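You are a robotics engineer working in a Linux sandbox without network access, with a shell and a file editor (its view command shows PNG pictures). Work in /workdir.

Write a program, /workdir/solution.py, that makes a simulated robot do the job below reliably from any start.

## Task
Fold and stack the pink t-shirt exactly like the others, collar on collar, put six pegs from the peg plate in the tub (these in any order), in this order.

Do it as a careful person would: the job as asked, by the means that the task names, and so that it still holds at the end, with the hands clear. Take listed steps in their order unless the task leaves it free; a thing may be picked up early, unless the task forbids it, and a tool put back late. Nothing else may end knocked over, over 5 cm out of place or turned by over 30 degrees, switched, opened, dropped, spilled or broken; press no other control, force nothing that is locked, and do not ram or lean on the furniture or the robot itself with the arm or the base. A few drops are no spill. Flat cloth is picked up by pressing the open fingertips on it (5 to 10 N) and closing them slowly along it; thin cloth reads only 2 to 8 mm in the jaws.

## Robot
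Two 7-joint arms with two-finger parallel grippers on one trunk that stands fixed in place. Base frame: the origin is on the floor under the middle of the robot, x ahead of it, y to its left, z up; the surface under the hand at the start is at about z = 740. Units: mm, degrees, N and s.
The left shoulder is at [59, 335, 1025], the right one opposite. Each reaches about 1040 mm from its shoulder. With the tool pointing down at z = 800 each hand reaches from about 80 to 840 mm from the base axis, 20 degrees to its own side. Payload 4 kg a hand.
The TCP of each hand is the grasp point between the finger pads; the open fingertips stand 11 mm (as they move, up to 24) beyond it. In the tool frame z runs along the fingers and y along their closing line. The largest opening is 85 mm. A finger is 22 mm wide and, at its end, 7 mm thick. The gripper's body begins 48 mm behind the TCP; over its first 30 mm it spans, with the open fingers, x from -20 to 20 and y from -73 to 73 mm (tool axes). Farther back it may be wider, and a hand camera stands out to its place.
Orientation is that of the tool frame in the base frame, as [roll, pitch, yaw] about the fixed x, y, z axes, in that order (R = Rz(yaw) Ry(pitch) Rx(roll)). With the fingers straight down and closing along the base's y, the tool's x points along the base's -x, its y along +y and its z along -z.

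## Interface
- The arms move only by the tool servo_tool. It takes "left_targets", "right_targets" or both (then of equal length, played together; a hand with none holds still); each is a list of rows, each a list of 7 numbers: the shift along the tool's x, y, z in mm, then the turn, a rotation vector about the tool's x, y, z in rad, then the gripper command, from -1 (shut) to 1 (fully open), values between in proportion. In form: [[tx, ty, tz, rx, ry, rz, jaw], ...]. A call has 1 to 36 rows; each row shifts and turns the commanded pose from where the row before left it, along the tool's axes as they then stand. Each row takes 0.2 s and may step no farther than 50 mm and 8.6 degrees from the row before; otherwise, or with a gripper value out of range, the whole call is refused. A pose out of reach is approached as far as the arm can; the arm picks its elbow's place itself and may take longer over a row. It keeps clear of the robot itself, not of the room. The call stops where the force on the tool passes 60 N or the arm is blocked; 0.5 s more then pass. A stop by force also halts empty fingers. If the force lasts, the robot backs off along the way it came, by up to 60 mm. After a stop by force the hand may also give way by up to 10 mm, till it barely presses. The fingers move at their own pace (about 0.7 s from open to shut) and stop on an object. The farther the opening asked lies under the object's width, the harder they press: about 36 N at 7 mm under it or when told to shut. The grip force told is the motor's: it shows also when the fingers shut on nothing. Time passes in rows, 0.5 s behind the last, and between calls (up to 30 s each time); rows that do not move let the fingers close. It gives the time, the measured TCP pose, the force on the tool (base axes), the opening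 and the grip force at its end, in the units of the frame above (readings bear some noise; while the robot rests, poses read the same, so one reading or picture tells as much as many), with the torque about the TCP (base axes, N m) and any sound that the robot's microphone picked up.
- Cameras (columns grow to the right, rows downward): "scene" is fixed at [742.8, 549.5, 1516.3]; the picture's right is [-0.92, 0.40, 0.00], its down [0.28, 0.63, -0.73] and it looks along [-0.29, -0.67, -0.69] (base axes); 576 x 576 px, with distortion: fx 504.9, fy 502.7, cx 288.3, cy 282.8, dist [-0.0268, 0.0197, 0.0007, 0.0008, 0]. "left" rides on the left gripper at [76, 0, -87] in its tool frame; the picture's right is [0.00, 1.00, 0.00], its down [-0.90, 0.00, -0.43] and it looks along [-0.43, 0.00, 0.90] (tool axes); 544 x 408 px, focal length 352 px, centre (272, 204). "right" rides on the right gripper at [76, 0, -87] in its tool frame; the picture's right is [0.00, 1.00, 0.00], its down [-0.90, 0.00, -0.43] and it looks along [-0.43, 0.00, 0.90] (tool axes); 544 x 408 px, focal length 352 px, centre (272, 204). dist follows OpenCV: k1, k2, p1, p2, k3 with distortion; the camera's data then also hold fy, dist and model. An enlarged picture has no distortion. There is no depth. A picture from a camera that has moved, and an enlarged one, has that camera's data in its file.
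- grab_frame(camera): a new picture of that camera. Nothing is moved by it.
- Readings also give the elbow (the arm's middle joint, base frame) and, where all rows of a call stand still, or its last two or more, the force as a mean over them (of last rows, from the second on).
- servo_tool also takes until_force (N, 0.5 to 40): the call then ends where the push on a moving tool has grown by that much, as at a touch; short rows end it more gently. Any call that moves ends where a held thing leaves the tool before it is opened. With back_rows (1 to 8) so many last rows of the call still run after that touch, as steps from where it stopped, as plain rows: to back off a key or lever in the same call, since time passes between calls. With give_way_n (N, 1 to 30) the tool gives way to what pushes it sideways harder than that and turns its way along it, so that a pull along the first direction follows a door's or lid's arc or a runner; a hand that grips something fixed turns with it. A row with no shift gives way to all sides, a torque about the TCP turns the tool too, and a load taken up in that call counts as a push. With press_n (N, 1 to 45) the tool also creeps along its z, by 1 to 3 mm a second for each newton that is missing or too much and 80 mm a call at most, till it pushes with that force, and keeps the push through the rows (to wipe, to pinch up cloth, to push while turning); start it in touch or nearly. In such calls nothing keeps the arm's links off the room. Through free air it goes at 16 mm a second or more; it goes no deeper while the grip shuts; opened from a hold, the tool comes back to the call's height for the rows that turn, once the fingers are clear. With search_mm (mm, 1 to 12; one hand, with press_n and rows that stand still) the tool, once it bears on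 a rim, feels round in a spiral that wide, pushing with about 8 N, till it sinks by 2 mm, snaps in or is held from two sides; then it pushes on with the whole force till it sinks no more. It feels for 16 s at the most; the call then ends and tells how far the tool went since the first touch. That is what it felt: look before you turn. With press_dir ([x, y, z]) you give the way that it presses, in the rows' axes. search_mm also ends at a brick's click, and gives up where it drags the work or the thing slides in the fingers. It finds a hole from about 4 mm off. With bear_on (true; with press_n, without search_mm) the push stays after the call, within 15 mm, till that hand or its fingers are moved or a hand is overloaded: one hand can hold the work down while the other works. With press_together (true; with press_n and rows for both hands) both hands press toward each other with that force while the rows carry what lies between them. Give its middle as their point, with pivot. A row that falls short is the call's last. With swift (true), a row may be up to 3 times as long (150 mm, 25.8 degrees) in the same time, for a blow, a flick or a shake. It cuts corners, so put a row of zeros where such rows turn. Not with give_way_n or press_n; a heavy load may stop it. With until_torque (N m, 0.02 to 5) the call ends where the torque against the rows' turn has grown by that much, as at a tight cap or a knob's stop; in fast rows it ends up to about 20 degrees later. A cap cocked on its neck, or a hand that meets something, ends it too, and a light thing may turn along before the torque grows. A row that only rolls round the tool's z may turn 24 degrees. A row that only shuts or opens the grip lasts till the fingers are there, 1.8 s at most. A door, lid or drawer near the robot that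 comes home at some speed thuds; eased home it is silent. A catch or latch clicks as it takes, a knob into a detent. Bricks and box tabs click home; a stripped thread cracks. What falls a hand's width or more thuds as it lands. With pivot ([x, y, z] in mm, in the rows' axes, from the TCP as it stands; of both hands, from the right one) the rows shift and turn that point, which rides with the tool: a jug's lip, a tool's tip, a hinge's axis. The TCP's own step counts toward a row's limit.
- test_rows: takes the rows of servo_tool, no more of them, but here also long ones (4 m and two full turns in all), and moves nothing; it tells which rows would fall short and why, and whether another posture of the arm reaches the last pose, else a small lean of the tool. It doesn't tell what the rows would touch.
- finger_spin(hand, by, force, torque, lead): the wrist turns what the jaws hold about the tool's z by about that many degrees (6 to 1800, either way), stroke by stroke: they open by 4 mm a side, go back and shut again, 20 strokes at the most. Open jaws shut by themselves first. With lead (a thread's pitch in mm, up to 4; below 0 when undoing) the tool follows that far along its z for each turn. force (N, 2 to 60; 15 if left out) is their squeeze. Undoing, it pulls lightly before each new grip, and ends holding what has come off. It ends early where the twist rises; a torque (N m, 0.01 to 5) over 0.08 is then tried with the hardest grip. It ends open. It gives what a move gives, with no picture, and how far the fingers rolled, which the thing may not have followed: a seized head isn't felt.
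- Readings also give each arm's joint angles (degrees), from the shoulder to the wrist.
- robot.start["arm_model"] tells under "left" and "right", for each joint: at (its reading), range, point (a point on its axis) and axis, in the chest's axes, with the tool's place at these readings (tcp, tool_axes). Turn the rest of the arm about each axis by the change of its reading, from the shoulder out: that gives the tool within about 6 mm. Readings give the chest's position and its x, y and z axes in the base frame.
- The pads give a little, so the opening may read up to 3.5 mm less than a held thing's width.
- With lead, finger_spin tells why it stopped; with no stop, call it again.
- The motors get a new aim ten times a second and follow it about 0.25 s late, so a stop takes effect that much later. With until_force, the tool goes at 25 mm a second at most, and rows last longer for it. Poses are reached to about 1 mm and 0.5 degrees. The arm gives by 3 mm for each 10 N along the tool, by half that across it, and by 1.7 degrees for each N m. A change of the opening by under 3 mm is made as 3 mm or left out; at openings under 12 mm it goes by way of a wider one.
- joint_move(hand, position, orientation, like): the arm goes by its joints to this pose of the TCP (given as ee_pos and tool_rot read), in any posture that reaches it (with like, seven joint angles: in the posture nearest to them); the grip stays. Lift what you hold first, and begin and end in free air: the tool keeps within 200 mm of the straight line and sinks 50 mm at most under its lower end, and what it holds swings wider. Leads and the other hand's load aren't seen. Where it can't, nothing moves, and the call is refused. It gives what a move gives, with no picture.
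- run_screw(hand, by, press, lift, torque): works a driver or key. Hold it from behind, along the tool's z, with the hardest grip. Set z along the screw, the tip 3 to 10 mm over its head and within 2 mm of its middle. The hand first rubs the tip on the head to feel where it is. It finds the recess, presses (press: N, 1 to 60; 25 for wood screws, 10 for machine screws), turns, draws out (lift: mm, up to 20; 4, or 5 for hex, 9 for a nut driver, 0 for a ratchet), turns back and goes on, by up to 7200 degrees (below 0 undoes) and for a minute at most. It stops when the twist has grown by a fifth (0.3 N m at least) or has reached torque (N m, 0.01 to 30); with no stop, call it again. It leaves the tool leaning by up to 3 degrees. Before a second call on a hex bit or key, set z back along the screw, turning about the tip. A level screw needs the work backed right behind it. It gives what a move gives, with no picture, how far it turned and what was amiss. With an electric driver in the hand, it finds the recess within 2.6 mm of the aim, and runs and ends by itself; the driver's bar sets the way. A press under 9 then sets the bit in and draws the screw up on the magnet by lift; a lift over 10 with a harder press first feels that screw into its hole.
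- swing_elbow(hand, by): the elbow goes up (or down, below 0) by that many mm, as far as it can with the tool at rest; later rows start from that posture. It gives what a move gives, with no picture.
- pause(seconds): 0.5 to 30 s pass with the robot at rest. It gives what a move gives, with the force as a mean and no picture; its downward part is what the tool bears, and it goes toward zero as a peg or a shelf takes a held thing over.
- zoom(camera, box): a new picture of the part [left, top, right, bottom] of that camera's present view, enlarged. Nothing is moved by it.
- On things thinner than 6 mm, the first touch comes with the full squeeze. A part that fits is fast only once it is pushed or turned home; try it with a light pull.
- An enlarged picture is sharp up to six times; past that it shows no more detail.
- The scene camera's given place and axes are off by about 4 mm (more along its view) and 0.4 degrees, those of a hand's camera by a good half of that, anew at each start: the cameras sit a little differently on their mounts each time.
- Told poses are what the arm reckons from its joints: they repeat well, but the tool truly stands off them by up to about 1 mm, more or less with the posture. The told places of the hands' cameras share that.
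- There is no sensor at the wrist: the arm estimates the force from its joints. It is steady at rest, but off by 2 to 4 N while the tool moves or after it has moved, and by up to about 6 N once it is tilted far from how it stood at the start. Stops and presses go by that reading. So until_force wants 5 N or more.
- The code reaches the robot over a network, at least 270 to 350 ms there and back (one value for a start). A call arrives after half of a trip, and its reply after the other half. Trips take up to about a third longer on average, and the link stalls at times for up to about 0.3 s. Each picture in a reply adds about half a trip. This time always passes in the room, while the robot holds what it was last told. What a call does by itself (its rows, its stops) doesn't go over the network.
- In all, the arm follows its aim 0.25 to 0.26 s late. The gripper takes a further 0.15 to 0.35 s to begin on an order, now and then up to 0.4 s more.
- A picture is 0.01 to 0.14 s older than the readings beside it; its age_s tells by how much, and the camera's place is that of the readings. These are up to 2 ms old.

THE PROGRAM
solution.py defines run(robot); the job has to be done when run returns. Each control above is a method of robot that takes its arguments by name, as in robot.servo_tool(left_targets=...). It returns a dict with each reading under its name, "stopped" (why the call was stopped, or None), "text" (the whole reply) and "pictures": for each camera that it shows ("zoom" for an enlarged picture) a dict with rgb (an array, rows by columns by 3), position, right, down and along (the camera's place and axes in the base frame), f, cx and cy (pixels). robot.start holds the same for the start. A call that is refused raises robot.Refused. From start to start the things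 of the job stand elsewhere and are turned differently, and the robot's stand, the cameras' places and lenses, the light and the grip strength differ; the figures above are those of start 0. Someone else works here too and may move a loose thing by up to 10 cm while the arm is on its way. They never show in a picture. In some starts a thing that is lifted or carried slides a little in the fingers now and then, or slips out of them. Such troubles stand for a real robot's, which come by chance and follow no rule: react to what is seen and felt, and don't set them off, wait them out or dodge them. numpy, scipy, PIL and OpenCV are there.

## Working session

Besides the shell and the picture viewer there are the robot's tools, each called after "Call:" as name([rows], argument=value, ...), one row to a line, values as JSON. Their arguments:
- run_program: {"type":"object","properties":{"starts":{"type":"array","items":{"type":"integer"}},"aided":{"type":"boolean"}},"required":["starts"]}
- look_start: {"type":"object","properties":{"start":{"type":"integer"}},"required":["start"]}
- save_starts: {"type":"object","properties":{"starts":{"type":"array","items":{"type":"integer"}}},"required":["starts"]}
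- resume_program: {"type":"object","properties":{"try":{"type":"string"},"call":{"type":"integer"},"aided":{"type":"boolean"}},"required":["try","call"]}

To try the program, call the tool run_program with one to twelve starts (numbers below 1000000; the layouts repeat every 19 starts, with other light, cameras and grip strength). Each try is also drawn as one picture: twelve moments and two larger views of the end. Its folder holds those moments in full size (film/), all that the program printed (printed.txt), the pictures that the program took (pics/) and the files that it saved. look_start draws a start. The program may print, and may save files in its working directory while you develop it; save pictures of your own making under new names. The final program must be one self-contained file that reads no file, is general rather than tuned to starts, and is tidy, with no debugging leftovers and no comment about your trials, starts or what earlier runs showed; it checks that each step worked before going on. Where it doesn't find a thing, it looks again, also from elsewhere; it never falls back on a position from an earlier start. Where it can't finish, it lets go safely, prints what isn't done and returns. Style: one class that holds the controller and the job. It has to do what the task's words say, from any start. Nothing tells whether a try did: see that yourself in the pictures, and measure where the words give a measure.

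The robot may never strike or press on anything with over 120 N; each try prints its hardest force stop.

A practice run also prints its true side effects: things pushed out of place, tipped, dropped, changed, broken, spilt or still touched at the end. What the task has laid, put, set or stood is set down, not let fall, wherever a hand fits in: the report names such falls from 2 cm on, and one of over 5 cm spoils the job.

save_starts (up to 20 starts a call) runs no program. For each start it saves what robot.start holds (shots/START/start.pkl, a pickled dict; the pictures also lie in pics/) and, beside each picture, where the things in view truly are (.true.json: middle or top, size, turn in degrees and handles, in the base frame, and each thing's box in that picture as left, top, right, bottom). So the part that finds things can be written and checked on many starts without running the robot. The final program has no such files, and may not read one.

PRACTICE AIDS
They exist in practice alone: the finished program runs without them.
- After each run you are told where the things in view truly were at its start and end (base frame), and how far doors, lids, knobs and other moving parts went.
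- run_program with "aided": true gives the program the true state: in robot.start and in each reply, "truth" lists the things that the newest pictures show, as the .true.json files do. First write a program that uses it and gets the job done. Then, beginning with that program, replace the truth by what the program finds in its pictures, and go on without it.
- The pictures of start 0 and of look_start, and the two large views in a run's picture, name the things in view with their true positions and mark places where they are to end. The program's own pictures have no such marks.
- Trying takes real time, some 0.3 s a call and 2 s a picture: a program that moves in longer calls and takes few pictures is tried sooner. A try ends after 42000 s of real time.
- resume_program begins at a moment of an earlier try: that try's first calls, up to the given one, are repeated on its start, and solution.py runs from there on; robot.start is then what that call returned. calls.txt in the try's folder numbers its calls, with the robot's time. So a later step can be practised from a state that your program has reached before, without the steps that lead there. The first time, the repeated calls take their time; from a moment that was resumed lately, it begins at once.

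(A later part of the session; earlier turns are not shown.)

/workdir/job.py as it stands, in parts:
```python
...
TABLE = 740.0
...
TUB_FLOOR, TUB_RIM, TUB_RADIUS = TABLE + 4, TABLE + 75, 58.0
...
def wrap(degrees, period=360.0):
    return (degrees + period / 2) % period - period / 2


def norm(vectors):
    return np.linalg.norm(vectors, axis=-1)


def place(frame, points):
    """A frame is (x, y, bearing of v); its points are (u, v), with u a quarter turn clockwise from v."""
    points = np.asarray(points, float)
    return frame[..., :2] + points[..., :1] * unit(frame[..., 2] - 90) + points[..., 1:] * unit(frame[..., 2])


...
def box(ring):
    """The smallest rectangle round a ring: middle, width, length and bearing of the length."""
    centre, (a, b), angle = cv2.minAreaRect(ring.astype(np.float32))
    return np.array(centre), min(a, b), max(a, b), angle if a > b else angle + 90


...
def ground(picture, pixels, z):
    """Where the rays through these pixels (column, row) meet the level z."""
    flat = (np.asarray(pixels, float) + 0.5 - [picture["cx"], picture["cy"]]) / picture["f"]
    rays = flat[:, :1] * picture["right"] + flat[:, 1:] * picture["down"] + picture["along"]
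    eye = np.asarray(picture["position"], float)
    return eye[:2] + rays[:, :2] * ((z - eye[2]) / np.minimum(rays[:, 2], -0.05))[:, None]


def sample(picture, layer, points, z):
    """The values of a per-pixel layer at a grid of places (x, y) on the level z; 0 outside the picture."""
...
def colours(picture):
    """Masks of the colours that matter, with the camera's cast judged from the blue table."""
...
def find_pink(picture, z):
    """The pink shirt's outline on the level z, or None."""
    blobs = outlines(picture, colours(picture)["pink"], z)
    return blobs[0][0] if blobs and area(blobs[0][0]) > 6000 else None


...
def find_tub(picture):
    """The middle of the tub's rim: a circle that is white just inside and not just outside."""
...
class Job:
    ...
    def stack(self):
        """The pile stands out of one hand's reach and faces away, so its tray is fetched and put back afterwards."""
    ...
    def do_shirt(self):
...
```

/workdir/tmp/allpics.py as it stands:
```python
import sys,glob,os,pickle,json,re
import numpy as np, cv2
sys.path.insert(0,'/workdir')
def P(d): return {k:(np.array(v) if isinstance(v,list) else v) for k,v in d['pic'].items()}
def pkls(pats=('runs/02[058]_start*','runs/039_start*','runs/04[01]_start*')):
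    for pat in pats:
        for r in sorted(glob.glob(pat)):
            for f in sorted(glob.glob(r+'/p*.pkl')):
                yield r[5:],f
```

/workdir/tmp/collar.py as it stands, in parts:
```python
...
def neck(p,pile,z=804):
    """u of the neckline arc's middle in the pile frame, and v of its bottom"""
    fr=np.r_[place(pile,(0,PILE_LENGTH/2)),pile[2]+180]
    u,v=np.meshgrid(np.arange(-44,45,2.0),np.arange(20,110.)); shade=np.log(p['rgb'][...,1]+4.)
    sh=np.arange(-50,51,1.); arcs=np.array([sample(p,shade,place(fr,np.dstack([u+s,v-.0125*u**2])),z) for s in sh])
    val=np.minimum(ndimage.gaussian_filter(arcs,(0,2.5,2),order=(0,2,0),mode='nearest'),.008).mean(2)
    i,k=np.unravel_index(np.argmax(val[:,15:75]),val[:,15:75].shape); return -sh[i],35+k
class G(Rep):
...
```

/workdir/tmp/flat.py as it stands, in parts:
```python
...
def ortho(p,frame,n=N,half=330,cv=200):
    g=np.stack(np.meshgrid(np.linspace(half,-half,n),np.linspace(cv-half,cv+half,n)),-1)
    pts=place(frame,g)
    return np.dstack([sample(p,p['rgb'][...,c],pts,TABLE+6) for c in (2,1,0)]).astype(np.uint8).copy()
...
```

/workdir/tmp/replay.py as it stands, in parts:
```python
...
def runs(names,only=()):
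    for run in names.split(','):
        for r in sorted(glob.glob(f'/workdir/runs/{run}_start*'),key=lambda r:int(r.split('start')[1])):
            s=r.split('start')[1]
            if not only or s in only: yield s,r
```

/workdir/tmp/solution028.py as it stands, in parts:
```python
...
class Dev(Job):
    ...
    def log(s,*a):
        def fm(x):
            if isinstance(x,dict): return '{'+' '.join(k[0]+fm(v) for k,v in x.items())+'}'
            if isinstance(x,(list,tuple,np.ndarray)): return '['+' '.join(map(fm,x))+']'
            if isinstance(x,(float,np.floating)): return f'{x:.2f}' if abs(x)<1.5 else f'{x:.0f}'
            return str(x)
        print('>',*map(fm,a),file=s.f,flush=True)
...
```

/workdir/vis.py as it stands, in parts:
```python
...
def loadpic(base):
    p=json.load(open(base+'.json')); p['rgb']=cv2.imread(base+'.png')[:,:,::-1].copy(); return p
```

View /workdir/tmp/v.png

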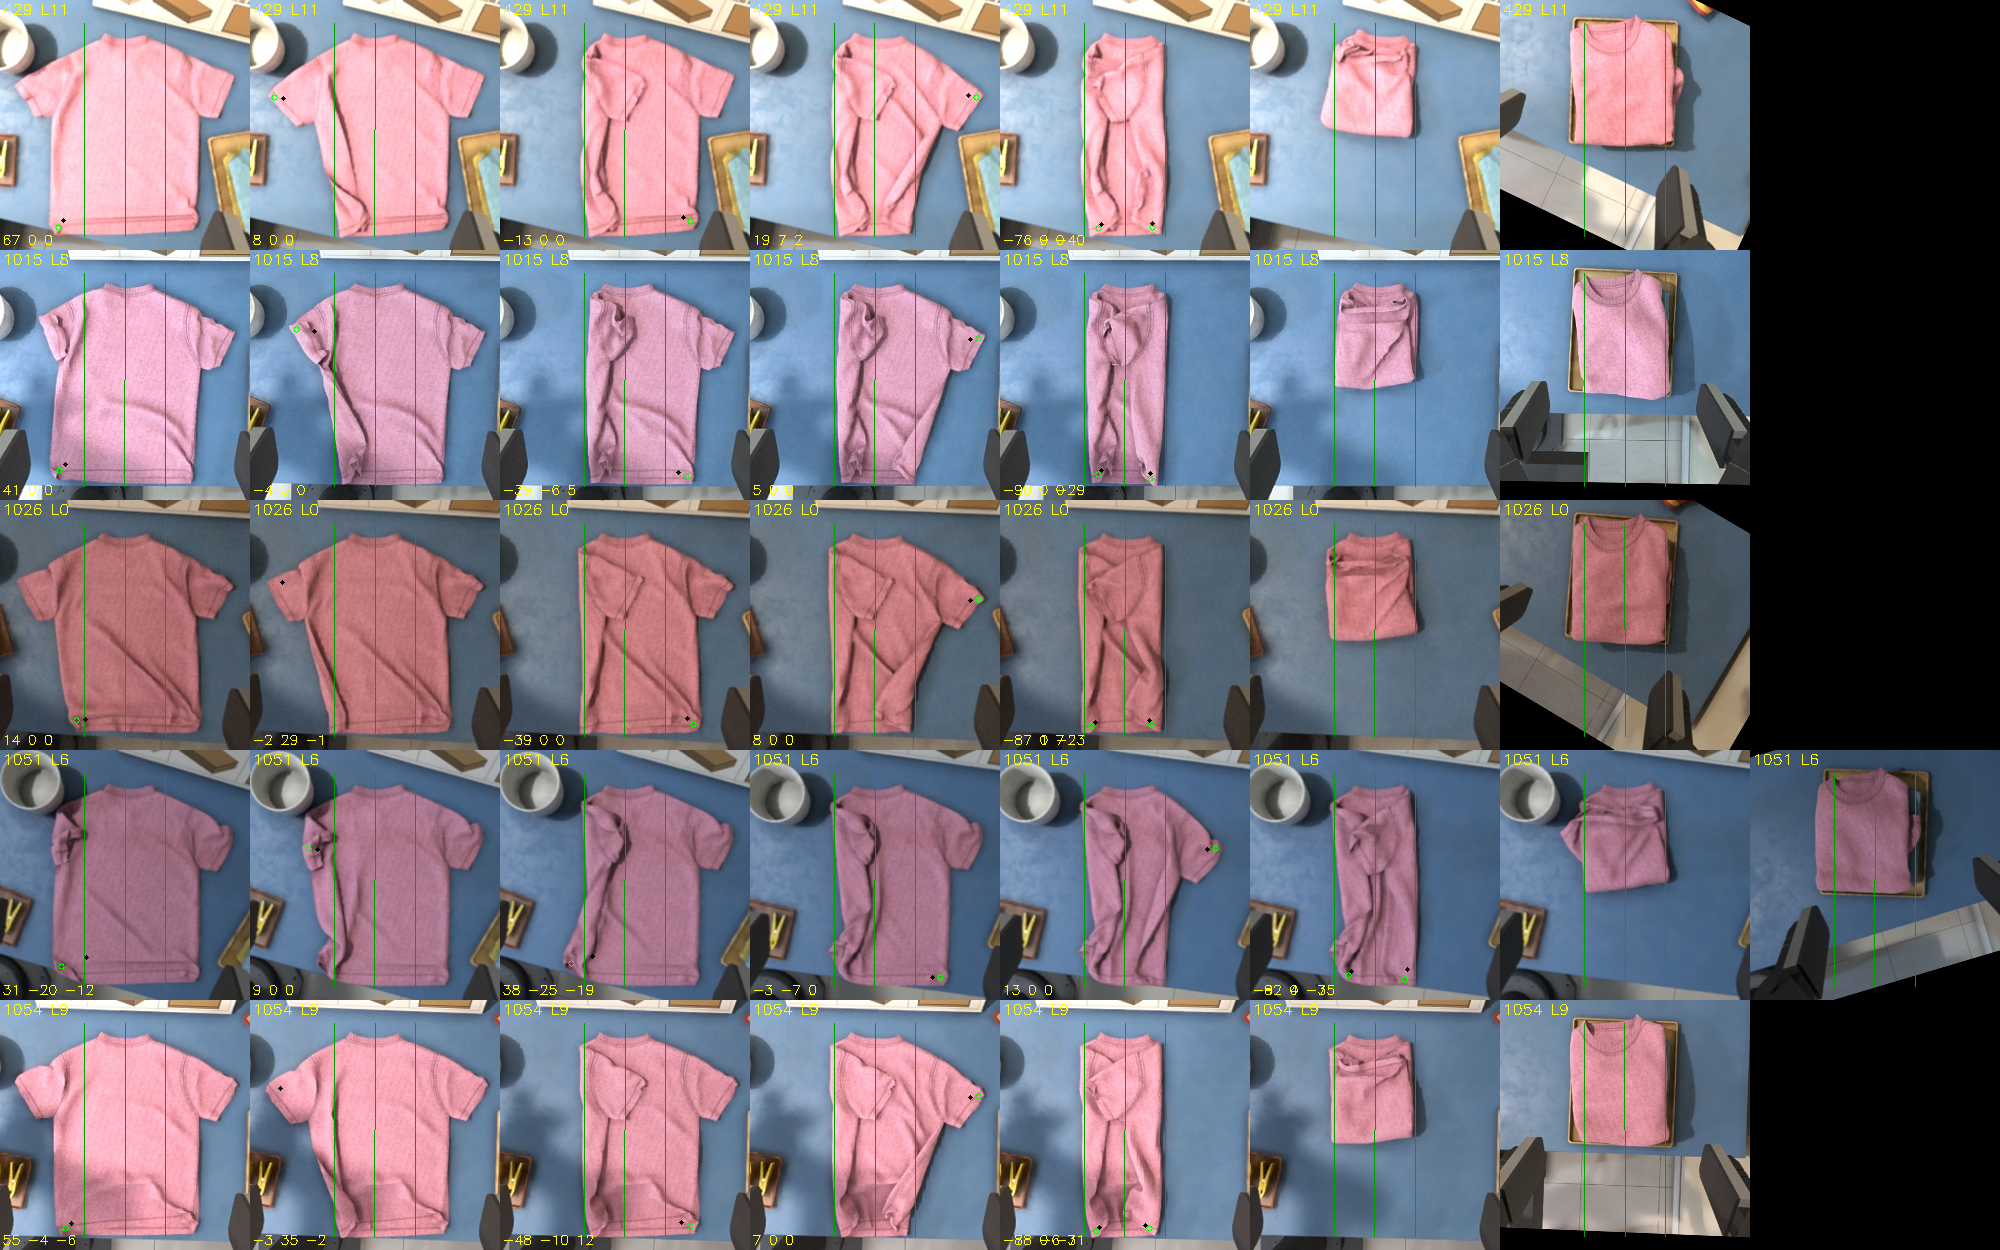

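```bash
cd /workdir && python3 tmp/collar.py 020 025 028 038 040 041 2>&1 | sed 's/np.float64//;s/np.int64//'; python3 - <<'EOF'
import sys; sys.path.insert(0,'tmp')
from flat import *
T=[]
for k in (192,204,216,218,220):
    p=loadpic(f'runs/047_start1041/pics/{k}_left'); p={k:(np.array(v) if isinstance(v,list) else v) for k,v in p.items()}
    m=colours(p)['white']; im=p['rgb'][...,::-1].copy(); im2=im.copy(); im2[m]=(0,160,0); cv2.putText(im,str(k),(2,16),0,.6,(255,0,0),2); T.append(np.vstack([im,im2])); print(k,find_tub(p),p['position'])
cv2.imwrite('tmp/v.png',cv2.resize(np.hstack(T),None,fx=.7,fy=.7,interpolation=cv2.INTER_AREA))
EOF
```

```text
020_228 packet-frame 0.6 shoulder mid 5 fold mid -3 fold skew 1.4 neck in packet -6 neck on pile ((21.0), (64))
020_229 packet-frame -4.6 shoulder mid -6 fold mid 1 fold skew -1.7 neck in packet 13 neck on pile ((-14.0), (63))
020_230 packet-frame -1.5 shoulder mid -10 fold mid -6 fold skew -1.0 neck in packet 11 neck on pile ((-12.0), (76))
020_232 packet-frame 5.4 shoulder mid -3 fold mid -13 fold skew -6.7 neck in packet -5 neck on pile ((-8.0), (63))
020_233 packet-frame -2.7 shoulder mid -12 fold mid -5 fold skew -0.4 neck in packet 15 neck on pile ((-10.0), (58))
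020_235 packet-frame 1.7 shoulder mid -7 fold mid -12 fold skew -3.4 neck in packet 6 neck on pile ((-14.0), (59))
020_238 packet-frame 1.5 shoulder mid 3 fold mid -2 fold skew -0.6 neck in packet -5 neck on pile ((2.0), (64))
020_239 packet-frame -1.8 shoulder mid -6 fold mid -4 fold skew -0.7 neck in packet 11 neck on pile ((-8.0), (52))
020_243 packet-frame -1.8 shoulder mid -5 fold mid -1 fold skew 0.3 neck in packet 7 neck on pile ((-4.0), (81))
020_253 packet-frame -0.5 shoulder mid -3 fold mid -2 fold skew 0.7 neck in packet 4 neck on pile ((7.0), (66))
020_258 packet-frame -7.5 shoulder mid -9 fold mid 3 fold skew 0.7 neck in packet 17 neck on pile ((-17.0), (60))
025_266 packet-frame 2.1 shoulder mid -5 fold mid -9 fold skew -0.4 neck in packet 2 neck on pile ((13.0), (46))
025_268 packet-frame 2.5 shoulder mid 3 fold mid -2 fold skew -2.5 neck in packet -6 neck on pile ((-0.0), (49))
025_276 packet-frame 0.1 shoulder mid -1 fold mid -2 fold skew -2.1 neck in packet 2 neck on pile ((-6.0), (57))
025_277 packet-frame 2.3 shoulder mid -1 fold mid -7 fold skew -2.6 neck in packet -1 neck on pile ((4.0), (45))
025_281 packet-frame -1.8 shoulder mid 0 fold mid 4 fold skew -0.7 neck in packet 2 neck on pile ((-20.0), (35))
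025_289 packet-frame -0.2 shoulder mid 6 fold mid 6 fold skew -5.3 neck in packet -6 neck on pile ((-17.0), (38))
025_291 packet-frame 0.8 shoulder mid -7 fold mid -9 fold skew -9.7 neck in packet 6 neck on pile ((-31.0), (51))
025_293 packet-frame 3.4 shoulder mid -4 fold mid -12 fold skew -7.9 neck in packet -1 neck on pile ((-37.0), (52))
025_296 packet-frame -0.9 shoulder mid -11 fold mid -7 fold skew -0.0 neck in packet 10 neck on pile ((-2.0), (44))
025_297 packet-frame 0.3 shoulder mid -2 fold mid -2 fold skew -7.6 neck in packet 1 neck on pile ((-21.0), (54))
025_302 packet-frame -0.4 shoulder mid 3 fold mid 6 fold skew -1.4 neck in packet -5 neck on pile ((23.0), (75))
028_307 packet-frame 2.4 shoulder mid 5 fold mid 1 fold skew -4.4 neck in packet -9 neck on pile ((3.0), (74))
028_309 packet-frame -6.6 shoulder mid 3 fold mid 10 fold skew 6.2 neck in packet 12 neck on pile ((2.0), (64))
028_310 packet-frame 3.2 shoulder mid 1 fold mid -7 fold skew -1.9 neck in packet -4 neck on pile ((6.0), (58))
028_311 packet-frame 0.2 shoulder mid -7 fold mid -7 fold skew -1.8 neck in packet 6 neck on pile ((6.0), (56))
028_313 packet-frame 0.2 shoulder mid -6 fold mid -5 fold skew -3.1 neck in packet 4 neck on pile ((8.0), (67))
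028_315 packet-frame 0.6 shoulder mid -3 fold mid -6 fold skew -1.6 neck in packet 3 neck on pile ((-12.0), (54))
028_316 packet-frame 1.2 shoulder mid 1 fold mid -3 fold skew 0.5 neck in packet -3 neck on pile ((-4.0), (57))
028_321 packet-frame 2.6 shoulder mid 2 fold mid 1 fold skew -2.5 neck in packet -10 neck on pile ((-3.0), (65))
028_322 packet-frame 2.2 shoulder mid -9 fold mid -13 fold skew -3.5 neck in packet 5 neck on pile ((-11.0), (47))
028_329 packet-frame -2.4 shoulder mid 2 fold mid 1 fold skew 0.4 neck in packet 6 neck on pile ((-1.0), (53))
028_334 packet-frame 0.2 shoulder mid 10 fold mid 9 fold skew 1.2 neck in packet -9 neck on pile ((2.0), (44))
038_1717 packet-frame -4.2 shoulder mid -6 fold mid 4 fold skew -1.1 neck in packet 10 neck on pile ((-18.0), (55))
038_4768 packet-frame 1.2 shoulder mid -5 fold mid -8 fold skew -0.5 neck in packet 3 neck on pile ((1.0), (68))
038_14774 packet-frame -1.6 shoulder mid -5 fold mid -1 fold skew -0.9 neck in packet 7 neck on pile ((1.0), (63))
038_19016 packet-frame 4.1 shoulder mid 7 fold mid -1 fold skew -2.8 neck in packet -12 neck on pile ((-6.0), (44))
038_58904 packet-frame -1.8 shoulder mid 4 fold mid 8 fold skew -3.6 neck in packet -2 neck on pile ((-7.0), (56))
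038_97851 packet-frame 1.2 shoulder mid -6 fold mid -7 fold skew -2.3 neck in packet 2 neck on pile ((-5.0), (64))
038_228022 packet-frame 0.8 shoulder mid 1 fold mid -3 fold skew -1.4 neck in packet -2 neck on pile ((1.0), (85))
038_380225 packet-frame 0.5 shoulder mid -2 fold mid -3 fold skew 0.3 neck in packet 2 neck on pile ((1.0), (68))
038_503513 packet-frame 1.1 shoulder mid -2 fold mid -5 fold skew 0.6 neck in packet 2 neck on pile ((9.0), (64))
038_633337 packet-frame -5.5 shoulder mid -13 fold mid 1 fold skew 4.4 neck in packet 16 neck on pile ((4.0), (75))
779071 the pink shirt was not found
040_893006 packet-frame -3.2 shoulder mid -7 fold mid 1 fold skew 9.2 neck in packet 9 neck on pile ((39.0), (50))
041_406 packet-frame 7.7 shoulder mid -2 fold mid -8 fold skew -8.5 neck in packet -19 neck on pile ((-22.0), (81))
041_407 packet-frame 0.6 shoulder mid 10 fold mid 9 fold skew -0.6 neck in packet -11 neck on pile ((-22.0), (68))
041_408 packet-frame 0.5 shoulder mid -4 fold mid -7 fold skew -0.7 neck in packet 3 neck on pile ((-0.0), (76))
041_411 packet-frame -1.9 shoulder mid -5 fold mid -1 fold skew 1.0 neck in packet 8 neck on pile ((-2.0), (64))
041_412 packet-frame -2.2 shoulder mid -3 fold mid 4 fold skew 1.3 neck in packet 3 neck on pile ((3.0), (71))
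041_414 packet-frame -3.4 shoulder mid 3 fold mid 10 fold skew 2.5 neck in packet 2 neck on pile ((-4.0), (67))
192 [683.87142857 119.        ] [ 735.3   65.  1005.9]
204 [690.  124.2] [ 757.   139.2 1003.6]
216 None [ 762.5  145.9 1005.7]
218 [689.13333333 120.93333333] [ 745.8  153.6 1163.3]
220 None [ 761.6  142.2 1005.2]
```

View /workdir/tmp/v.png

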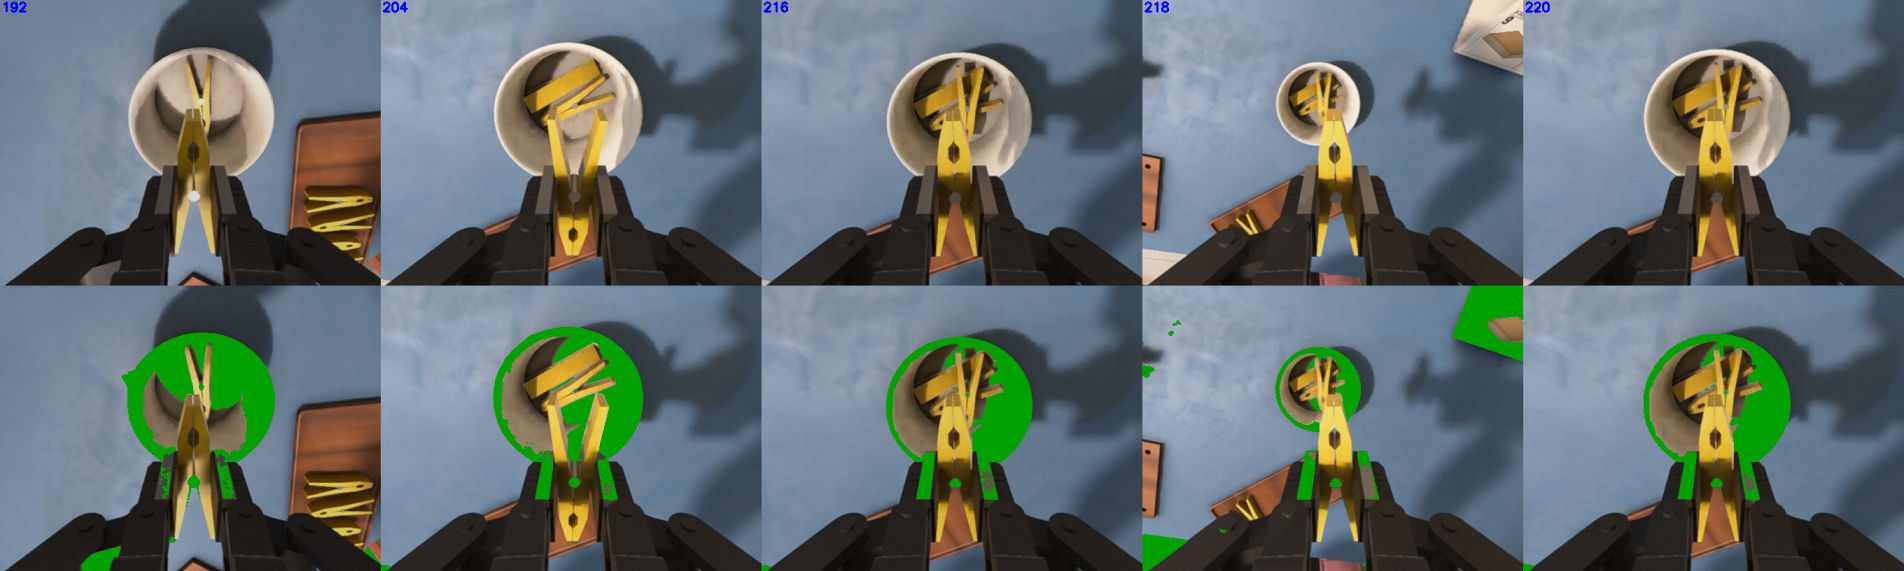

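```bash
cd /workdir && cat > tmp/tubscore.py <<'EOF'
import sys; sys.path.insert(0,'/workdir/tmp')
from allpics import *
from job import *
from vis import loadpic
from itertools import groupby
radii = 2 * np.hypot(*np.mgrid[-36:37, -36:37]) - TUB_RADIUS
inner, outer = (radii > -7) & (radii < 0), (radii > 1) & (radii < 8); KER=(inner / inner.sum() - outer / outer.sum()).astype(np.float32)
def scores(p):
    rgb = cv2.GaussianBlur(p["rgb"].astype(np.float32), (0, 0), 0.7)
    red, green, blue = np.moveaxis(np.log(rgb + 4), -1, 0); warm, purple = red - blue, red + blue - 2 * green
    if (warm < -0.25).mean() > 0.05: purple = purple - np.clip(np.median(purple[warm < -0.25]), -0.12, 0.06)
    steps = np.arange(-600, 601, 2.0); grid = np.stack(np.meshgrid(steps, steps, indexing="ij"), -1) + np.asarray(p["position"][:2]); o=[]
    for hi,lo in ((.33,70),(.45,70),(.55,70),(.55,55)):
        m=ndimage.binary_opening((warm > -0.13) & (warm < hi) & (np.abs(purple) < 0.13) & (rgb.max(-1) > lo))
        o.append(cv2.filter2D(sample(p,m,grid,TUB_RIM),-1,KER))
    return grid,o
def pics(r):
    if glob.glob(r+'/p*.pkl'): return [(os.path.basename(f)[:3],P(pickle.load(open(f,'rb')))) for f in sorted(glob.glob(r+'/p*.pkl')) if 'dev' not in f]
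    return [(os.path.basename(f)[:3],P({'pic':loadpic(f[:-5])})) for f in sorted(glob.glob(r+'/pics/*.json')) if '/000_' not in f and 'true' not in f]
out=[]
for r in [r for a in sys.argv[1:] for r in sorted(glob.glob(a))]:
    Q=pics(r); Q=Q[:4]+Q[-15:]; S=[(n,p,*scores(p)) for n,p in Q]
    g=[(o[0].max(),grid.reshape(-1,2)[o[0].argmax()]) for n,p,grid,o in S]; tub=np.median([x for s,x in g if s>.6],0)
    for n,p,grid,o in S:
        d=norm(grid-tub); near=norm(p['position'][:2]-tub)<130 and p['position'][2]<1050
        out.append((r[5:],n,near,[s[d<22].max(initial=0) for s in o],[s[d>80].max() for s in o],[norm(grid.reshape(-1,2)[s.argmax()]-grid.reshape(-1,2)[o[0].argmax()]) for s in o]))
pickle.dump(out,open('tmp/tubscore_%s.pkl'%os.environ['TAG'],'wb'))
EOF
(TAG=a timeout 570 python3 tmp/tubscore.py 'runs/047_start*' 'runs/025_start*' > tmp/s3a.txt 2>&1 &) ; TAG=b timeout 570 python3 tmp/tubscore.py 'runs/038_start*' 'runs/028_start*' > tmp/s3b.txt 2>&1; sleep 25; cat tmp/s3a.txt tmp/s3b.txt | tail -5
python3 - <<'EOF'
import pickle,numpy as np
o=pickle.load(open('/workdir/tmp/tubscore_a.pkl','rb'))+pickle.load(open('/workdir/tmp/tubscore_b.pkl','rb'))
n=np.array([x[3] for x in o if x[2]]); print(len(n),'near true',np.percentile(n,[0,1,5,50],axis=0).round(2))
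f=np.array([x[4] for x in o]); print(len(f),'false',np.percentile(f,[50,95,99,100],axis=0).round(2))
print('shift',np.percentile([x[5] for x in o if x[2]],[50,95,100],axis=0))
print([ (x[0],x[1],np.round(x[3],2)) for x in sorted([x for x in o if x[2]],key=lambda x:x[3][2])[:6]])
print([ (x[0],x[1],np.round(x[4],2)) for x in sorted(o,key=lambda x:-x[4][2])[:6]])
EOF
```

```text
314 near true [[0.   0.   0.   0.  ]
 [0.   0.   0.   0.  ]
 [0.   0.   0.   0.  ]
 [0.75 0.76 0.76 0.77]]
910 false [[0.24 0.24 0.24 0.25]
 [0.38 0.38 0.39 0.4 ]
 [0.43 0.44 0.44 0.47]
 [0.5  0.5  0.5  0.52]]
shift [[  0.           0.           0.           0.        ]
 [  0.           2.           2.          57.92107615]
 [  0.         174.1952927  225.39742678 173.21662738]]
[('047_start1041', '174', array([0., 0., 0., 0.], dtype=float32)), ('025_start281', 'p21', array([0., 0., 0., 0.], dtype=float32)), ('025_start297', 'p23', array([0., 0., 0., 0.], dtype=float32)), ('025_start297', 'p27', array([0., 0., 0., 0.], dtype=float32)), ('028_start305', 'p16', array([0., 0., 0., 0.], dtype=float32)), ('028_start305', 'p18', array([0., 0., 0., 0.], dtype=float32))]
[('047_start429', '005', array([0.5 , 0.5 , 0.5 , 0.45], dtype=float32)), ('025_start296', 'p00', array([0.49, 0.49, 0.49, 0.46], dtype=float32)), ('028_start307', 'p00', array([0.47, 0.47, 0.47, 0.49], dtype=float32)), ('047_start1009', '005', array([0.49, 0.46, 0.46, 0.44], dtype=float32)), ('028_start334', 'p00', array([0.45, 0.45, 0.45, 0.39], dtype=float32)), ('038_start380225', '005', array([0.37, 0.44, 0.44, 0.47], dtype=float32))]
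```

```bash
cd /workdir && cat > tmp/regress.py <<'EOF'
import sys; sys.path.insert(0,'/workdir'); sys.path.insert(0,'/workdir/tmp')
from collar import *
Pp=lambda d:{k:(np.array(v) if isinstance(v,list) else v) for k,v in d['pic'].items()}
def cases(names):
  for run in names:
    for st,r in runs(run):
        if os.path.exists(r+'/log.txt'):
            D=[pickle.load(open(f,'rb')) for f in sorted(glob.glob(r+'/p*stack.pkl'))]
            pk=[d for d in D if 'see_packet' in d['stage']]; ss=[d for d in D if 'see_stack' in d['stage']]
            L=[l for l in open(r+'/log.txt') if l.startswith('> stacked')]
            if not(pk and ss and L): continue
            pile=np.array(re.findall(r'-?[\d.]+',L[0])[:3],float)
            yield dict(name=run+'_'+st,pk=Pp(pk[-1]),frame=pk[-1]['frame'],fin=Pp(ss[-1]),pile=pile,at=pk[-1]['pile'])
        else:
            class K(G):
                def see_packet(s):
                    x=G.see_packet(s); s.pkpic=s.lastpic; s.at=s.pile.copy(); return x
            j=K(r); j.old=run<'040'
            try: j.do_shirt()
            except Stop:
                if hasattr(j,'pk'): yield dict(name=run+'_'+st,pk=j.pkpic,frame=j.frame,fin=j.lastpic,pile=j.pile,at=j.at)
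            except Mishap: pass
if __name__=='__main__': pickle.dump(list(cases(sys.argv[1:])),open('tmp/cases.pkl','wb'))
EOF
timeout 570 python3 tmp/regress.py 020 025 028 038 040 041 047
cat > tmp/regress2.py <<'EOF'
import sys; sys.path.insert(0,'/workdir'); sys.path.insert(0,'/workdir/tmp')
from collar import *
C=pickle.load(open('tmp/cases.pkl','rb')); T=[]; n=200
for c in C:
    if c['name']<'028': continue
    ring=find_pink(c['pk'],TABLE+6); ce,_,_,al=box(ring); fr=c['frame']; pk=np.r_[ce,fr[2]+wrap(al-fr[2],90)]
    a=ortho(c['pk'],pk,n=n,half=150,cv=0); nk=neck(c['fin'],c['pile'])[0]
    g=place(c['pile']+(0,0,180),np.stack(np.meshgrid(np.linspace(-150,150,n),np.linspace(-150,150,n)),-1))
    b=np.dstack([sample(c['fin'],c['fin']['rgb'][...,k],g,800) for k in (2,1,0)]).astype(np.uint8).copy()
    for im in(a,b): cv2.line(im,(n//2,0),(n//2,n),(0,160,0),1)
    cv2.putText(a,c['name'],(2,12),0,.45,(0,255,255),1); cv2.putText(b,'%d'%nk,(2,12),0,.45,(0,255,255),1); T.append((nk,np.vstack([a,b])))
T=[t for _,t in sorted(T,key=lambda x:x[0])]; T=T[:10]+T[14:20]+T[-14:]
cv2.imwrite('tmp/v.png',np.vstack([np.hstack(T[i:i+10]) for i in range(0,30,10)]))
EOF
python3 tmp/regress2.py
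```

```text
(no output)
```

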